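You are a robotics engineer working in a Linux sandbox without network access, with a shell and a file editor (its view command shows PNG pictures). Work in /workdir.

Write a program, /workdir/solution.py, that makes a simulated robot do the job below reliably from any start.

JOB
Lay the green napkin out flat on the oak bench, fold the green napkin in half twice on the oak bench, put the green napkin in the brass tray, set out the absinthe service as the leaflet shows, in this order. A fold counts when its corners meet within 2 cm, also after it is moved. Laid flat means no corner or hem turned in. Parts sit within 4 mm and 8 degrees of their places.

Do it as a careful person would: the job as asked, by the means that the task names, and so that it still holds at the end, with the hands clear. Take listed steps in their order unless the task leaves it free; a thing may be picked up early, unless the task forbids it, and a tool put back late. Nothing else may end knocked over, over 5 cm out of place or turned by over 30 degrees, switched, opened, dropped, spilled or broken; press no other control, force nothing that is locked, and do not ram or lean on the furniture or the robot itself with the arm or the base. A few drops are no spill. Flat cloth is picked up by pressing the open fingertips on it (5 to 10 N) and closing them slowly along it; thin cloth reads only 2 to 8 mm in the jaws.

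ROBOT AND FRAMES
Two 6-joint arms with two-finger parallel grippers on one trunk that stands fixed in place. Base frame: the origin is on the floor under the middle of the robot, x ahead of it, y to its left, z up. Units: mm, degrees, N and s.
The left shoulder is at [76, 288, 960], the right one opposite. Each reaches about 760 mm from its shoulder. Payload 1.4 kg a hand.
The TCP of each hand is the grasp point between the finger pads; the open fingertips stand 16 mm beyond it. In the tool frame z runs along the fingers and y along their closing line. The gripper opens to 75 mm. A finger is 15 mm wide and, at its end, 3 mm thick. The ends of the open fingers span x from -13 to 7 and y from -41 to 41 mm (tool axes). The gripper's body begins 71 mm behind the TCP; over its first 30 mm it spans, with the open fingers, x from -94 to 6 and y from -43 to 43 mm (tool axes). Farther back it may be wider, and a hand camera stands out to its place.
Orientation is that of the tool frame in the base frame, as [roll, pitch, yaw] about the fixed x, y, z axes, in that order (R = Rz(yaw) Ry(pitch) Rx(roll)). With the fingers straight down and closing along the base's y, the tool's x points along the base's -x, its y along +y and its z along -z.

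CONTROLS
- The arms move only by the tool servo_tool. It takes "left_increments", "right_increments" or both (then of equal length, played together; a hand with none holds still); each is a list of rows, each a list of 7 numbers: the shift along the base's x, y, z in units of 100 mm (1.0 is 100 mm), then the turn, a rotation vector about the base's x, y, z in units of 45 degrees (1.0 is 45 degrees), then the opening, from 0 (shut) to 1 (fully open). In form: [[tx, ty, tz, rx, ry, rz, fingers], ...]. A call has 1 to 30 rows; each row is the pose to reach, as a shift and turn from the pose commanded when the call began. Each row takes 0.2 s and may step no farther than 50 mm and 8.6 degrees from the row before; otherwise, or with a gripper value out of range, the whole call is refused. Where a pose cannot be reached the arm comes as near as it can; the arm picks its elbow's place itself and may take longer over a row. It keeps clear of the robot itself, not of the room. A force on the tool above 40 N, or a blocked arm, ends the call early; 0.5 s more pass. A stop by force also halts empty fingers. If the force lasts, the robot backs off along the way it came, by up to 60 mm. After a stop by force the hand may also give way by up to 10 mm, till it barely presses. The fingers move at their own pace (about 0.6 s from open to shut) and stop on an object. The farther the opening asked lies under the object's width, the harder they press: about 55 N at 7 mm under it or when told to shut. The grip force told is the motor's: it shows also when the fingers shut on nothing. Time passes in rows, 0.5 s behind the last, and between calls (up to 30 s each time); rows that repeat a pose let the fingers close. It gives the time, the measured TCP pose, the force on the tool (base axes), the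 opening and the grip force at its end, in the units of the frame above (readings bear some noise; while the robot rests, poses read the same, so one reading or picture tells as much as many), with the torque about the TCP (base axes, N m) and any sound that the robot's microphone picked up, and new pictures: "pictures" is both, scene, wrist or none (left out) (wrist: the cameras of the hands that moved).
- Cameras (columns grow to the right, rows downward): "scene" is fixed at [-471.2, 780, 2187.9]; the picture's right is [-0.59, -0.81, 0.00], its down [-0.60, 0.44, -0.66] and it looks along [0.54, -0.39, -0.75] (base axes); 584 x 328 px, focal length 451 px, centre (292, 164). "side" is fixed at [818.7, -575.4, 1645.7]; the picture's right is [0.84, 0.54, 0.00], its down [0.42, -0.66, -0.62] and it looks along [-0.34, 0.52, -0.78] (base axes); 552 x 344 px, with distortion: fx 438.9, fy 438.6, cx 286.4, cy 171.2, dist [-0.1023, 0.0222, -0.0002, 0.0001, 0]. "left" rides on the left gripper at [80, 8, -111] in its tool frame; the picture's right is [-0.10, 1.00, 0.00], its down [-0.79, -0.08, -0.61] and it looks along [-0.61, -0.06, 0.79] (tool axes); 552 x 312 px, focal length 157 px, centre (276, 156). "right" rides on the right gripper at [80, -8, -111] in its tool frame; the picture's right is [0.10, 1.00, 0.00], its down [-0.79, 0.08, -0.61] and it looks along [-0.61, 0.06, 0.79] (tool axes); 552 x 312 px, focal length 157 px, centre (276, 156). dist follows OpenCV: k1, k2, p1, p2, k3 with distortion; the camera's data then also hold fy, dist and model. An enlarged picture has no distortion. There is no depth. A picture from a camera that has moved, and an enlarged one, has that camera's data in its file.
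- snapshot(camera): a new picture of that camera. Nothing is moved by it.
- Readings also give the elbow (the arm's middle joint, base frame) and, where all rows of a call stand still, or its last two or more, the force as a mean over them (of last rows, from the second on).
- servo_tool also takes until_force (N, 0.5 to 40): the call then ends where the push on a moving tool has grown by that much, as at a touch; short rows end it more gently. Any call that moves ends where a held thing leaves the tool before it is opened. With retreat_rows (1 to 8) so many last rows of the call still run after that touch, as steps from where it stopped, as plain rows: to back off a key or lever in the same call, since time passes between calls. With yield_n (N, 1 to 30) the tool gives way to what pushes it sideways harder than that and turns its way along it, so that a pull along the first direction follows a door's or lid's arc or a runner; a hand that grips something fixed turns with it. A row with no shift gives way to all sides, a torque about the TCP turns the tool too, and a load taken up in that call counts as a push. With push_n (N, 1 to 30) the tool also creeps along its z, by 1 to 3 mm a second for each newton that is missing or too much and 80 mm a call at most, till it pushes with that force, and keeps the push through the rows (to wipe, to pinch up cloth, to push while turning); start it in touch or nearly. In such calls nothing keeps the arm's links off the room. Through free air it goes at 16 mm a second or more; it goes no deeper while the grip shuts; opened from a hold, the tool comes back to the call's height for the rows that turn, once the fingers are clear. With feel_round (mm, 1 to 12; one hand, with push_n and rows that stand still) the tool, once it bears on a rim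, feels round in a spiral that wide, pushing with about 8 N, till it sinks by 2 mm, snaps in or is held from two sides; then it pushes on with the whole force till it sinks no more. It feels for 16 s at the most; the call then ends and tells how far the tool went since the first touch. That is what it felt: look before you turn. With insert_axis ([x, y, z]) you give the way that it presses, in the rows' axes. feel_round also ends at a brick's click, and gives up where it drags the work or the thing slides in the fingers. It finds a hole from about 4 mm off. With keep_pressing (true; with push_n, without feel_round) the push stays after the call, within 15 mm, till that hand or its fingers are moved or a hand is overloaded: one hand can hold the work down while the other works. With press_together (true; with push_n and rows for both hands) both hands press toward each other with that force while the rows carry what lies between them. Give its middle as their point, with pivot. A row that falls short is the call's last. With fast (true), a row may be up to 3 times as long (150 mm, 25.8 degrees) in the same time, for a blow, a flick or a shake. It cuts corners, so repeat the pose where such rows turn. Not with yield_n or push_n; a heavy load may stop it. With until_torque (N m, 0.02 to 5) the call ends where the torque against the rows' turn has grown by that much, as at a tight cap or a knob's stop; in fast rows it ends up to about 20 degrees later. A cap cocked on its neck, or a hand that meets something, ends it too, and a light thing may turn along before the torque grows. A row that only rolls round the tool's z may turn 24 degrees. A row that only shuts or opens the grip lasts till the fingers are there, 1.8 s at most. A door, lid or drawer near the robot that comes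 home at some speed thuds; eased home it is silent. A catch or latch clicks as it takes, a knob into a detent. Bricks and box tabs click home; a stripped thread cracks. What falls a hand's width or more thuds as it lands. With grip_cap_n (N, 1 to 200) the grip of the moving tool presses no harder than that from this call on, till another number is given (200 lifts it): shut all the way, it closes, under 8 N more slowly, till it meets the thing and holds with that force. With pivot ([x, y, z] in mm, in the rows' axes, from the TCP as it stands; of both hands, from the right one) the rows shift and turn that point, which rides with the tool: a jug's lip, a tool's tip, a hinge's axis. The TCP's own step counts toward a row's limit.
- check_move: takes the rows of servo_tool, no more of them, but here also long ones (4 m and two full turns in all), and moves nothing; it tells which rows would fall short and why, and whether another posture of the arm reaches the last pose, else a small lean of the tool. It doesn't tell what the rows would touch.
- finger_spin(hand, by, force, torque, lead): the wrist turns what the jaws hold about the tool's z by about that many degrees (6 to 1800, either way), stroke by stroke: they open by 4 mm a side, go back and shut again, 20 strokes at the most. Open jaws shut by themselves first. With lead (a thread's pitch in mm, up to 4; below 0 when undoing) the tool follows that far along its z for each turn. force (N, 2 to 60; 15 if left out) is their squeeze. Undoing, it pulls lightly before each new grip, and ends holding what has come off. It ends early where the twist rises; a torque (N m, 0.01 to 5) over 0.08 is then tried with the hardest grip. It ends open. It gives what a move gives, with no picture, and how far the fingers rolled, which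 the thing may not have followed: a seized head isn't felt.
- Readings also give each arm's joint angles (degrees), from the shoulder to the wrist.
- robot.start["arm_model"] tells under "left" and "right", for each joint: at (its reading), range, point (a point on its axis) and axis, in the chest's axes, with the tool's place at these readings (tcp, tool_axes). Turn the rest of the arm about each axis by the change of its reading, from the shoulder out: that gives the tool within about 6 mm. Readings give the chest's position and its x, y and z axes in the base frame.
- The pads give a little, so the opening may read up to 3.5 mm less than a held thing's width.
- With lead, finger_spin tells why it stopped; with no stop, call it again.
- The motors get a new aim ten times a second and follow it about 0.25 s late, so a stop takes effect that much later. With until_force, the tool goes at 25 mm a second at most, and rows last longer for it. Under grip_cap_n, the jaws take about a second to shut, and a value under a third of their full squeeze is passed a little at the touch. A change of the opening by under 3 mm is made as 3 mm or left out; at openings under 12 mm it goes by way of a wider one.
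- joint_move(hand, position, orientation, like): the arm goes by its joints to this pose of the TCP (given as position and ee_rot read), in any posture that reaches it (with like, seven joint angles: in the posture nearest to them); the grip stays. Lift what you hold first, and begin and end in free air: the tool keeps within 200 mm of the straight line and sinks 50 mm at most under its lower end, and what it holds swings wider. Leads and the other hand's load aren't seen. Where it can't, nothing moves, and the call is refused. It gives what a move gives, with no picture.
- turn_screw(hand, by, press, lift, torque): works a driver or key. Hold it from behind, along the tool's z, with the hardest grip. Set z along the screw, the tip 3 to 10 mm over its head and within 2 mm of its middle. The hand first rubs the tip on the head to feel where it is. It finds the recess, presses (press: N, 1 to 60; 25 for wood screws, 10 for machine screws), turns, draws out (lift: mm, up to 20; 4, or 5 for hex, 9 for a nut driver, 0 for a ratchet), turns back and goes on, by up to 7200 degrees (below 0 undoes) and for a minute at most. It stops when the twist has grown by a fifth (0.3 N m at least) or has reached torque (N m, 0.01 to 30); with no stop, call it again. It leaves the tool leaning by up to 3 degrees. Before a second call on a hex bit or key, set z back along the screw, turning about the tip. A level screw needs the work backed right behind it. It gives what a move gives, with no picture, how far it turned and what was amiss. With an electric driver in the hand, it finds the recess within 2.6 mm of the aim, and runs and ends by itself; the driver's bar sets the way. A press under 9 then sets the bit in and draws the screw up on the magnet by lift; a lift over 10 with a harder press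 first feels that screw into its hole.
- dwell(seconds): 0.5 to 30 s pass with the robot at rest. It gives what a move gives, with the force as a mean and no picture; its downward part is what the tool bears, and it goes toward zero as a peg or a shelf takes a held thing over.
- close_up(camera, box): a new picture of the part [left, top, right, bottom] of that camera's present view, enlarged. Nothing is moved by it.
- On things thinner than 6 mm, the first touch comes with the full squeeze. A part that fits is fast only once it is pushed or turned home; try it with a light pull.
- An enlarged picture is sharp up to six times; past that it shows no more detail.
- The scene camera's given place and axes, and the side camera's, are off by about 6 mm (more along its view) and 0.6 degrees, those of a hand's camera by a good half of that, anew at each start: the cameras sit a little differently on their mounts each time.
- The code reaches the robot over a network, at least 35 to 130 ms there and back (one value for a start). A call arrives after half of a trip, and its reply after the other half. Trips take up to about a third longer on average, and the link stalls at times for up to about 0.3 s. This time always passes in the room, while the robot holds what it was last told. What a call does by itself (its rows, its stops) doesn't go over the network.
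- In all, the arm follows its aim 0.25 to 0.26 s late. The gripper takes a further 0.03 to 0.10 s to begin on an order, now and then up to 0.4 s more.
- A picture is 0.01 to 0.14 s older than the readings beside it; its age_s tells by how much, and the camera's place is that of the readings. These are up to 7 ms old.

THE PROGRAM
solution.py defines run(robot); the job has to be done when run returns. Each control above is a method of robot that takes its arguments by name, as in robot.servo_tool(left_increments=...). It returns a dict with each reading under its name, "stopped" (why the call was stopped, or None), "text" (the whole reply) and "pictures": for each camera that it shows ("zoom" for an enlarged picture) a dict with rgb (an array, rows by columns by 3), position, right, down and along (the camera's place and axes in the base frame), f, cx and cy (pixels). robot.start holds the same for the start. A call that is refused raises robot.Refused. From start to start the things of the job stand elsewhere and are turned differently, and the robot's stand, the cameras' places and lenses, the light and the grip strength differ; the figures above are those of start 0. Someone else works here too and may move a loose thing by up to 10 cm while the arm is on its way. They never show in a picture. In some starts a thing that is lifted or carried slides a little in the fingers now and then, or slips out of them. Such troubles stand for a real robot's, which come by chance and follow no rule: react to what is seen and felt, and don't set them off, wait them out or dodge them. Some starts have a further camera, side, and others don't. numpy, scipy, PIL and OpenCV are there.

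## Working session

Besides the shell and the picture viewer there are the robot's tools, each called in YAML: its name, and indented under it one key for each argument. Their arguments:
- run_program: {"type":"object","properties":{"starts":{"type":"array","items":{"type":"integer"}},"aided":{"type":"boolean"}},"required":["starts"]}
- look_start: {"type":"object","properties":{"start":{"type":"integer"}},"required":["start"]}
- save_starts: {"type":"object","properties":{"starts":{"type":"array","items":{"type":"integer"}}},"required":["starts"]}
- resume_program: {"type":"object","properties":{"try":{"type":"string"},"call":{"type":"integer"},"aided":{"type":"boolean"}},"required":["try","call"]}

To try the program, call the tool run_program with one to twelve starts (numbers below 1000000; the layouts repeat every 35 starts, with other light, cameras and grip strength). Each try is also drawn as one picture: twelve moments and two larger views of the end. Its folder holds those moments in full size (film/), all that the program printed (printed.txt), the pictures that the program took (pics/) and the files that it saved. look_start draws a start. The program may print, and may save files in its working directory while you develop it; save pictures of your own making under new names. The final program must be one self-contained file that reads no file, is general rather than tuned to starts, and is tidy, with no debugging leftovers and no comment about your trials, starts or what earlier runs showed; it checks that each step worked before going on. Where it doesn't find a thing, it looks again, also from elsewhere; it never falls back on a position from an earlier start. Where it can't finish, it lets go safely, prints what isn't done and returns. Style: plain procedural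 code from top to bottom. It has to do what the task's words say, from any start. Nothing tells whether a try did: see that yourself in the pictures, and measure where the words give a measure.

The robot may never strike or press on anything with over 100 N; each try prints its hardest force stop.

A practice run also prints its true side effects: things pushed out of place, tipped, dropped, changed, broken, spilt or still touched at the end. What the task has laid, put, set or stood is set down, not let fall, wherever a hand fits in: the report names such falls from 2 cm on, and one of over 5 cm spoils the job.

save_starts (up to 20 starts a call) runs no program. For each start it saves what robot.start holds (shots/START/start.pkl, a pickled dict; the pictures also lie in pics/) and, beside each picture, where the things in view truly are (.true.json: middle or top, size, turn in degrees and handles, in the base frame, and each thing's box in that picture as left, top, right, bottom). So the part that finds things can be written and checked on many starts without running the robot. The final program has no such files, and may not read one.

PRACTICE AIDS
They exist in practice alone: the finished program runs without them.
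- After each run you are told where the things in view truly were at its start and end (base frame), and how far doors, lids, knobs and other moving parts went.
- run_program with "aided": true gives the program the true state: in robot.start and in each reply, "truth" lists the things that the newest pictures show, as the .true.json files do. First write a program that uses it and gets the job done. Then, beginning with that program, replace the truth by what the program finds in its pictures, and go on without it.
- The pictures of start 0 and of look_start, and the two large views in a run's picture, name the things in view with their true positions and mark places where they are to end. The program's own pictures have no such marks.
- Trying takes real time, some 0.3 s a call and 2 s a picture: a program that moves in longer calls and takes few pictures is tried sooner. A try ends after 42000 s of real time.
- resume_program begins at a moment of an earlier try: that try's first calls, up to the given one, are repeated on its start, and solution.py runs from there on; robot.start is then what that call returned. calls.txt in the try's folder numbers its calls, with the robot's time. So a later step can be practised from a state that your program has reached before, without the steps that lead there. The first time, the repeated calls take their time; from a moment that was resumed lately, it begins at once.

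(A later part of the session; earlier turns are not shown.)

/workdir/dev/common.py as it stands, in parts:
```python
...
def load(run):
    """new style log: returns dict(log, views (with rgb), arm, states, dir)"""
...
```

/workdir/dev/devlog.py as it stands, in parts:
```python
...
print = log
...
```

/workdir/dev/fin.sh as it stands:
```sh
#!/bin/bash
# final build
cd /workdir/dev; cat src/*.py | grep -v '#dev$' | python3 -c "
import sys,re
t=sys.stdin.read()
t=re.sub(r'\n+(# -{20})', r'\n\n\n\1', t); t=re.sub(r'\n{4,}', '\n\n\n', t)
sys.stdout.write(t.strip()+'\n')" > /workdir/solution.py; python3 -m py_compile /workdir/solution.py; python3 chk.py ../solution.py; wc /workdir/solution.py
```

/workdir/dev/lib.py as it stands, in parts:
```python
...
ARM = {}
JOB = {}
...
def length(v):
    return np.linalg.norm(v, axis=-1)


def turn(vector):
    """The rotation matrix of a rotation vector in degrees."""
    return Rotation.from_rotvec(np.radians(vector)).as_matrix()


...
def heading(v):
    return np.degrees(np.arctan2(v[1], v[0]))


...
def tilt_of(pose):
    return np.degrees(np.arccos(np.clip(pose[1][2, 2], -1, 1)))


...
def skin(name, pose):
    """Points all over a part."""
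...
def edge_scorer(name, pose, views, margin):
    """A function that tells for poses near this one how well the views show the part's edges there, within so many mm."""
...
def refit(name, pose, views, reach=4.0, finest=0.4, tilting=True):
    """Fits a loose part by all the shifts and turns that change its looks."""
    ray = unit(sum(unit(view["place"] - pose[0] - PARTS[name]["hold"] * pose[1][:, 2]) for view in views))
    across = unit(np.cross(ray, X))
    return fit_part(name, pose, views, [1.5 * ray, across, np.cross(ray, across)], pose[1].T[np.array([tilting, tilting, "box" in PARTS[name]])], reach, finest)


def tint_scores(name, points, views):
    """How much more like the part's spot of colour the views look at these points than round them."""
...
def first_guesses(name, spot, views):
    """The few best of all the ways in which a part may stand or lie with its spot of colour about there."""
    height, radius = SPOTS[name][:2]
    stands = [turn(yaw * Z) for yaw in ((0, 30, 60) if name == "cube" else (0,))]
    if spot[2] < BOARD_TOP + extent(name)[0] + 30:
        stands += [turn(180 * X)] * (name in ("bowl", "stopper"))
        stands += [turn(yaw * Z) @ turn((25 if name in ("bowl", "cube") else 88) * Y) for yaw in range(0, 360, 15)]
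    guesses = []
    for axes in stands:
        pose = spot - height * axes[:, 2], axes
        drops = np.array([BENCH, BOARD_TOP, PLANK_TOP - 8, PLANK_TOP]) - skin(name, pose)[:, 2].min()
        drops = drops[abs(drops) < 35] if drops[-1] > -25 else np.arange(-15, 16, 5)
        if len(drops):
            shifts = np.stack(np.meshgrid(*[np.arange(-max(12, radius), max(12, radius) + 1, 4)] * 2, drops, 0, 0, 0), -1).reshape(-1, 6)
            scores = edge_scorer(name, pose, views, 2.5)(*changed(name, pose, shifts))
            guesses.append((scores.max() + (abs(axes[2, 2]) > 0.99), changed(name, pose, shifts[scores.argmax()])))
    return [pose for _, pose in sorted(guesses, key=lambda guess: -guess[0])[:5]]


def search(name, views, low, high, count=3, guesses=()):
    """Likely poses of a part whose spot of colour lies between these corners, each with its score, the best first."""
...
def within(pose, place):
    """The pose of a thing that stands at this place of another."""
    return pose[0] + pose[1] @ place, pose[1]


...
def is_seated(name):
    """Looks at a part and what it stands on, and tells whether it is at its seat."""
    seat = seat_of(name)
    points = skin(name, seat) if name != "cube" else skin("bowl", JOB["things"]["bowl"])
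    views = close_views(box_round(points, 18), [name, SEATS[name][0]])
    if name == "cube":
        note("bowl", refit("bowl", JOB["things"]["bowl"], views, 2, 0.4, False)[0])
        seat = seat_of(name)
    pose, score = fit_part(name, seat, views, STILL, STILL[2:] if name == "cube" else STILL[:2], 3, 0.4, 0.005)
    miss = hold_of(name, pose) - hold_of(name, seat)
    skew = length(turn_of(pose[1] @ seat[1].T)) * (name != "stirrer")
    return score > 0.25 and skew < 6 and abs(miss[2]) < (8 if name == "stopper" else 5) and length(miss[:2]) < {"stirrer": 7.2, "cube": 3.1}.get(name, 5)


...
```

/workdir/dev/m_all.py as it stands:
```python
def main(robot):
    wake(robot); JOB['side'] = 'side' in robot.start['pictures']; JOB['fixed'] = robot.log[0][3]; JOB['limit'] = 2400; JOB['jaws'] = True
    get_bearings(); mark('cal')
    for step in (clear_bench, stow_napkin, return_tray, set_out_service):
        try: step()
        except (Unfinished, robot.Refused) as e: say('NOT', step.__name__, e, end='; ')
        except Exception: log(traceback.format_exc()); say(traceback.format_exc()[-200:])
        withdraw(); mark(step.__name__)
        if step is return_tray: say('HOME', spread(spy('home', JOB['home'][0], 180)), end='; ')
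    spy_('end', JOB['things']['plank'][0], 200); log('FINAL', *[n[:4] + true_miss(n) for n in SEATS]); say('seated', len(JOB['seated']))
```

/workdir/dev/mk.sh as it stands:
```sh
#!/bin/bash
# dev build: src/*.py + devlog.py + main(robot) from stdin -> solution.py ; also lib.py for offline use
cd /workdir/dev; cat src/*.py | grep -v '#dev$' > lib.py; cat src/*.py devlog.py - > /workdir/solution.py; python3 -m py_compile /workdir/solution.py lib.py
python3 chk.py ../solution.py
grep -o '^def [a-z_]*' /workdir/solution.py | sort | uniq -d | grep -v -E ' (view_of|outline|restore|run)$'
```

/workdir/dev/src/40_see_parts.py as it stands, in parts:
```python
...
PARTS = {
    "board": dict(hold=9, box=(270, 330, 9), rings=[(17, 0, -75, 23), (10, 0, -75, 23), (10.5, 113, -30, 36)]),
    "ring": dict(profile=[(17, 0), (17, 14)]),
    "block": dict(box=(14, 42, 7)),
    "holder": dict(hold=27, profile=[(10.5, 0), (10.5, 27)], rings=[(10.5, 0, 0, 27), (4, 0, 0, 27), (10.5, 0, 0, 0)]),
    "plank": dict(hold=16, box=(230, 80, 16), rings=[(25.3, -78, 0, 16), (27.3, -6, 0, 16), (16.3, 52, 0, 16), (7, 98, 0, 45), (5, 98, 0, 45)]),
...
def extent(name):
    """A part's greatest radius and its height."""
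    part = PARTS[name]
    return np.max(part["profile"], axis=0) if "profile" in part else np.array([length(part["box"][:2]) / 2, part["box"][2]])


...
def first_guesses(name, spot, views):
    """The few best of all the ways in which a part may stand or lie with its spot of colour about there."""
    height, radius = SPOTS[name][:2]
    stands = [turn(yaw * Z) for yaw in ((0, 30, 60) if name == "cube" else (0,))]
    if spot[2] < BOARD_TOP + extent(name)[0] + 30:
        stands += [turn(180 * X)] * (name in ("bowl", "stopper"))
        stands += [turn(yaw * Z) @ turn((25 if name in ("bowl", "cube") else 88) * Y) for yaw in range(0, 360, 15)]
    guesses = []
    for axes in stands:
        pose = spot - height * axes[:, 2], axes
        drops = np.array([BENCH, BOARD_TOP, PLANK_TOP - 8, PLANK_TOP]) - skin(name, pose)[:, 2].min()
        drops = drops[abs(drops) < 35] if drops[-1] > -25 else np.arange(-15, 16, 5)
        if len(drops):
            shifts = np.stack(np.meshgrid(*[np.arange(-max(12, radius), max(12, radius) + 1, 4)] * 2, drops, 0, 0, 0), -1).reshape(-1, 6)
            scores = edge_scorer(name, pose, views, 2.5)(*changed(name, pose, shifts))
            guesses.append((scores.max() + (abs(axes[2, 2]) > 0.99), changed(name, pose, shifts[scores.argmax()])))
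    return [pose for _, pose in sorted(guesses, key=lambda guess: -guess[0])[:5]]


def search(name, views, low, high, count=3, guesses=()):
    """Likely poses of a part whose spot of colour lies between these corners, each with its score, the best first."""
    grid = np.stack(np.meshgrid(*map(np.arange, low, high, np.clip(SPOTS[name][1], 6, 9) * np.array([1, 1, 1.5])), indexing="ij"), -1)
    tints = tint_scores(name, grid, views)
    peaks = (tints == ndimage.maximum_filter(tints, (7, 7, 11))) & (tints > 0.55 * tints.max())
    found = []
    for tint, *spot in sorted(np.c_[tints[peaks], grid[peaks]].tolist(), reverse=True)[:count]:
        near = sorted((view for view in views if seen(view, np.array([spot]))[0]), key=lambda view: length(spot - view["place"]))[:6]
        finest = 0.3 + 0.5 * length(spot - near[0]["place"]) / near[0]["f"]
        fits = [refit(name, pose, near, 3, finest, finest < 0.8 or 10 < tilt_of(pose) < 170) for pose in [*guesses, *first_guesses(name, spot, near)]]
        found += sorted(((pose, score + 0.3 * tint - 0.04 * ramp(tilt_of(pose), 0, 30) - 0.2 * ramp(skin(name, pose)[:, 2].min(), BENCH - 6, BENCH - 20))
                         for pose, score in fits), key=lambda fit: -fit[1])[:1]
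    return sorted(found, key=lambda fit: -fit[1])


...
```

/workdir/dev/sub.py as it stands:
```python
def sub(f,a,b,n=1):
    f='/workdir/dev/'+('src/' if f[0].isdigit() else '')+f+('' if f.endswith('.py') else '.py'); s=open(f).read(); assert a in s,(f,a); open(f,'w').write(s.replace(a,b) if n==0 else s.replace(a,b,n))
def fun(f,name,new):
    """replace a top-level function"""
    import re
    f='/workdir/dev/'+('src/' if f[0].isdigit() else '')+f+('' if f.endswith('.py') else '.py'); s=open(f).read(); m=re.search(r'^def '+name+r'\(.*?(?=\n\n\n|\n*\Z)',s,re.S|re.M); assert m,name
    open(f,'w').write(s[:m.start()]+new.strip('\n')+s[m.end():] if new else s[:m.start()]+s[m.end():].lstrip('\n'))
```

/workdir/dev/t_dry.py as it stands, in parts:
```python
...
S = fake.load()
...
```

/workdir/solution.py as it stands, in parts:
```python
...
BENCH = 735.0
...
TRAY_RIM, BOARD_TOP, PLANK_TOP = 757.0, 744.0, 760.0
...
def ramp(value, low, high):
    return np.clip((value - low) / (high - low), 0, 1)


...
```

```bash
cd /workdir/dev; cat > e2.py <<'E'
from sub import *
sub('src/40_see_parts.py','turn((25 if name in ("bowl", "cube") else 88) * Y)','turn({"bowl": 25, "cube": 25, "stopper": 65}.get(name, 88) * Y)')
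sub('src/50_parts.py','''    return score > 0.25 and skew < 6 and abs(miss[2]) < (8 if name == "stopper" else 5) and length(miss[:2]) < {"stirrer": 7.2, "cube": 3.1}.get(name, 5)''',
'''    least, aside, above = {"stopper": (0.35, 5, 8), "stirrer": (0.25, 7.2, 5), "cube": (0.25, 3.1, 5)}.get(name, (0.25, 5, 5))
    return score > least and skew < 6 and length(miss[:2]) < aside and abs(miss[2]) < above''')
E
python3 e2.py; ./mk.sh < m_all.py; cat > t_stop.py <<'E'
from common import *
import lib as S
L=load('102_start412'); S.ARM.update(L['arm']); S.JOB.update(L['states'][max(L['states'])][2])
V=[v for v in L['views'] if 'stopper' in v.get('poses',{}) and 'rgb' in v and v['n']>1200]
print([v['n'] for v in V])
for a,b in zip(V,V[1:]):
    if b['n']-a['n']==2 and np.allclose(a['poses']['stopper'][0],b['poses']['stopper'][0]):
        pose=a['poses']['stopper']; spot=S.within(pose,23*S.Z)[0]
        f=S.search('stopper',[a,b],spot-30,spot+30,1,[pose]); print(a['n'],round(S.tilt_of(f[0][0])),round(f[0][1],2),a['truth']['stopper']['tilt'])
E
python3 t_stop.py; python3 t_dry.py 0 2>&1 | grep -v "leeway 1 " | tail -25 | cut -c1-200
```

```text
[1204, 1206, 1210, 1222, 1224, 1227, 1237, 1252, 1254, 1260, 1262, 1265, 1275, 1290, 1292, 1299, 1301, 1303, 1305, 1310, 1320, 1335, 1337, 1343, 1345, 1347, 1349]
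1204 65 0.62 65
1222 13 0.46 65
1252 28 0.46 60
1260 32 0.46 60
1290 16 0.5 82
1299 7 0.47 82
1303 3 0.48 82
1335 28 0.53 83
1343 16 0.47 83
1347 3 0.5 83
=== layout 0
heap 1 0.18    ! room -14 leeway 17 ['left', 'right'] glide:496<shift:500<stroke:1496<smooth_out:1536 {'left': array([256., 282., 750.]), 'right': array([586., -77., 730.])}
0.18 0.18 0.18 0.18 untuck l 31 0.18    ! room -15 leeway 30 ['left', 'right'] glide:496<shift:500<stroke:1496<smooth_out:1536 {'left': array([274., 298., 750.]), 'right': array([602., -63., 726.])}
0.18 0.18 
set [8, 8] set [8, 8] set [8, 8] tent [8, 8] strip [133 129 132 137]; mis 0.4 0; mis 0.4 0; fold 231/231; 
```

```bash
cd /workdir/dev; cat >> t_stop.py <<'E'
        if a['n'] in (1222,1290):
            grid=np.stack(np.meshgrid(*map(np.arange,spot-30,spot+30,(9,9,13.5)),indexing='ij'),-1); t=S.tint_scores('stopper',grid,[a,b]); sp=grid.reshape(-1,3)[t.argmax()]; print(sp.round(),a['truth']['stopper']['centre'])
            for g in S.first_guesses('stopper',sp,[a,b]):
                p,s=S.refit('stopper',g,[a,b],3,.45); print('  ',g[0].round(),round(S.tilt_of(g)),round(S.heading(g[1][:,2])),'->',S.within(p,15.5*S.Z)[0].round(),round(S.tilt_of(p)),round(s,2))
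E
python3 t_stop.py | head -20
```

```text
[1204, 1206, 1210, 1222, 1224, 1227, 1237, 1252, 1254, 1260, 1262, 1265, 1275, 1290, 1292, 1299, 1301, 1303, 1305, 1310, 1320, 1335, 1337, 1343, 1345, 1347, 1349]
1204 65 0.62 65
1222 13 0.46 65
[ 342. -199.  768.] [336.0, -205.0, 757.0]
   [ 334. -199.  735.] 0 0 -> [ 336. -199.  753.] 13 0.31
   [ 334. -199.  766.] 180 -90 -> [ 333. -197.  752.] 168 0.27
   [ 351. -199.  751.] 65 180 -> [ 339. -196.  754.] 46 0.27
   [ 354. -194.  751.] 65 -165 -> [ 340. -197.  754.] 48 0.24
   [ 350. -208.  759.] 65 165 -> [ 335. -204.  763.] 68 0.21
1252 28 0.46 60
1260 32 0.46 60
1290 16 0.5 82
[ 513. -245.  885.] [516.0, -253.0, 874.0]
   [ 517. -245.  852.] 0 0 -> [ 517. -245.  868.] 27 0.36
1299 7 0.47 82
1303 3 0.48 82
1335 28 0.53 83
1343 16 0.47 83
1347 3 0.5 83
```

```bash
cd /workdir/dev; cat >> t_stop.py <<'E'
            c=np.array(a['truth']['stopper']['centre'])+(0,7,0); o=[]
            for yaw in range(0,360,15):
                R=S.turn(yaw*S.Z)@S.turn(65*S.Y); g=(c-15.5*R[:,2],R); p,s=S.refit('stopper',g,[a,b],3,.45)
                o.append((round(float(s),2),yaw,round(float(S.edge_scorer('stopper',p,[a,b],2.5)(p[0][None],p[1][None])[0]),2),round(S.tilt_of(p)),round(S.heading(p[1][:,2])),S.within(p,23*S.Z)[0].round().tolist(),S.skin('stopper',p)[:,2].min().round()))
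            for x in sorted(o)[-5:]: print(x)
            print([round(float(S.edge_scorer('stopper',g,[a,b],2.5)(g[0][None],g[1][None])[0]),2) for g in S.first_guesses('stopper',sp,[a,b])])
E
python3 t_stop.py | sed -n 10,28p
```

```text
(0.32, 75, 0.24, 65, 91, [336.0, -194.0, 762.0], np.float64(745.0))
(0.32, 90, 0.25, 65, 91, [335.0, -194.0, 763.0], np.float64(746.0))
(0.32, 105, 0.24, 65, 91, [336.0, -194.0, 762.0], np.float64(745.0))
(0.32, 120, 0.25, 65, 91, [335.0, -194.0, 762.0], np.float64(746.0))
(0.32, 240, 0.55, 13, 108, [335.0, -197.0, 760.0], np.float64(736.0))
[0.58, 0.54, 0.42, 0.42, 0.42]
1252 28 0.46 60
1260 32 0.46 60
1290 16 0.5 82
[ 513. -245.  885.] [516.0, -253.0, 874.0]
   [ 517. -245.  852.] 0 0 -> [ 517. -245.  868.] 27 0.36
(0.47, 75, 0.39, 81, 92, [516.0, -240.0, 874.0], np.float64(859.0))
(0.47, 90, 0.39, 81, 92, [516.0, -240.0, 874.0], np.float64(859.0))
(0.47, 105, 0.38, 81, 92, [516.0, -240.0, 874.0], np.float64(859.0))
(0.47, 120, 0.39, 81, 92, [516.0, -240.0, 874.0], np.float64(859.0))
(0.48, 30, 0.4, 81, 92, [516.0, -240.0, 874.0], np.float64(859.0))
[0.52]
1299 7 0.47 82
1303 3 0.48 82
```

```bash
cd /workdir/dev; cat > e3.py <<'E'
from sub import *
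F='src/40_see_parts.py'
sub(F,'''    if spot[2] < BOARD_TOP + extent(name)[0] + 30:
''','''    tilt, step, count = {"bowl": (25, 15, 5), "cube": (25, 15, 5), "stopper": (65, 45, 10)}.get(name, (88, 15, 5))
    if spot[2] < BOARD_TOP + extent(name)[0] + 30 or name == "stopper":
''')
sub(F,'''turn({"bowl": 25, "cube": 25, "stopper": 65}.get(name, 88) * Y) for yaw in range(0, 360, 15)]''','''turn(tilt * Y) for yaw in range(0, 360, step)]''')
sub(F,'key=lambda guess: -guess[0])[:5]]','key=lambda guess: -guess[0])[:count]]')
sub(F,'0.2 * ramp(skin(name, pose)[:, 2].min(), BENCH - 6, BENCH - 20))','0.2 * ramp(sunk(name, pose), 4.5, 16))')
sub(F,'''def search(''','''def sunk(name, pose):
    """How deep a part at this pose would be in the bench, or in the board if it is wholly over that."""
    points, (foot, axes) = skin(name, pose), JOB["things"]["board"]
    on_board = (abs((points - foot) @ axes[:, :2]) < np.array(PARTS["board"]["box"][:2]) / 2).all()
    return (BOARD_TOP if on_board else BENCH) - points[:, 2].min()


def search(''')
E
python3 e3.py; ./mk.sh < m_all.py; head -8 t_stop.py > t_s.py; sed -i 's/^for a,b/for a,b/' t_s.py; head -9 t_stop.py > t_s.py; python3 t_s.py; ./fin.sh; grep -n -E "log\(|say\(|spy|mark\(|nap\(|#dev|time\." ../solution.py; python3 -m pyflakes ../solution.py 2>/dev/null | head; cat chk.py
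```

```text
[1204, 1206, 1210, 1222, 1224, 1227, 1237, 1252, 1254, 1260, 1262, 1265, 1275, 1290, 1292, 1299, 1301, 1303, 1305, 1310, 1320, 1335, 1337, 1343, 1345, 1347, 1349]
1204 65 0.62 65
1222 65 0.44 65
1252 59 0.56 60
1260 59 0.63 60
1290 81 0.59 82
1299 81 0.59 82
1303 82 0.58 82
1335 83 0.57 83
1343 82 0.58 83
1347 83 0.59 83
  2680  18312 137673 /workdir/solution.py
654:    light = np.log(colour.sum(2) + 30)
748:        light, coarse = np.log(view["rgb"].sum(2) + 30.0), cell * view["f"] / (view["place"][2] - BENCH)
816:    red, green, blue = np.moveaxis(np.log(rgb + 6.0), -1, 0)
1956:        light = blur(np.log(view["rgb"] + 20.0), 1.0)
"""poor man's pyflakes: names used but never defined, and unused top-level functions"""
import ast,sys,builtins,symtable
src=open(sys.argv[1]).read(); top=symtable.symtable(src,'x','exec'); defined={s.get_name() for s in top.get_symbols() if s.is_assigned() or s.is_imported() or s.is_namespace()}|set(dir(builtins)); used=set()
def walk(t):
    for s in t.get_symbols():
        if s.is_referenced() and (s.is_global() or t is top):
            used.add(s.get_name())
            if s.get_name() not in defined: print('UNDEFINED',s.get_name(),'in',t.get_name(),t.get_lineno())
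    for c in t.get_children(): walk(c)
walk(top)
if len(sys.argv)>2: print('unused',sorted(defined-used-set(dir(builtins))))
```

```bash
cd /workdir/dev && ./fin.sh; python3 chk.py ../solution.py x; wc ../solution.py; cat src/60_run*
```

```text
  2680  18312 137673 /workdir/solution.py
unused ['run']
  2680  18312 137673 ../solution.py


# ---------------------------------------------------------------- the job

def get_bearings():
    """Calibrates the arms and notes where the things on the bench are."""
    views = calibrate()
    learn_bench(views)
    for v, w in zip(views, VIEWS): w['play'] = v['play']  #dev
    heap, own = outline(views, high=(800, 500)), [view for view in views if view["hand"] == "right"]
    JOB.update(front=front_edge(views), others=pale_posts(views), things={}, seated=[], blocked=[], tray=find_tray(views)[:2],
               heap=heap[0].mean(0) if heap else at_height(SHOULDER["left"] + 350 * X, BENCH))
    note("board", find_board(own)[0])
    stand_back("left")
    take_stock(own)


def make_room():
    """Chooses the lane in which the napkin is handled and slides the tray out of it."""
    JOB["lane"] = max(JOB["things"]["board"][0][1] + 373, JOB["things"]["plank"][0][1] + 355)
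    stand_back(*SIDE)
    JOB["home"] = JOB["tray"] = see_tray(JOB["tray"][0])
    slide_tray(parking_place(*JOB["home"]))


def stow_napkin():
    make_room()
    mark('parked')  #dev
    put_in_tray(fold_napkin(JOB["heap"]))


def return_tray():
    if "home" in JOB:
        JOB["tray"] = see_tray(JOB["tray"][0])
        slide_tray(JOB["home"][0])


def set_out_service():
    for name in SEATS:
        set_out(name)


def withdraw():
    """Lowers whatever is still held till it is borne, lets go of it and takes the hands out of the way."""
    for hand, arm in ARM.items():
        if arm["opening"] > 0.5 and JOB["reply"][hand + "_gripper_force"] > 6:
            raise_by([hand], min(-1, BENCH + 30 - arm["aim"][0][2]), 10, free=False, until_force=12)
            set_fingers(hand, min(FULL_OPENING, arm["opening"] + 20))
        raise_by([hand], max(1, HIGH - arm["aim"][0][2]), grip_cap_n=200)
    stand_back(*SIDE)


def attempt(step, what):
    """Takes a step of the job and says so if it fails. Tells whether it is done."""
    try:
        step()
        return True
    except (Unfinished, JOB["robot"].Refused) as trouble:
        print(f"Not done: {what} ({trouble}).")
        return False


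def run(robot):
    wake(robot)
    if not attempt(get_bearings, "the whole job"):
        return
    for step, what in ((clear_bench, "clearing the bench"), (stow_napkin, "spreading, folding and putting away the napkin"),
                       (return_tray, "sliding the tray back"), (set_out_service, "setting out the service")):
        attempt(step, what)
        attempt(withdraw, "taking the hands out of the way")
```

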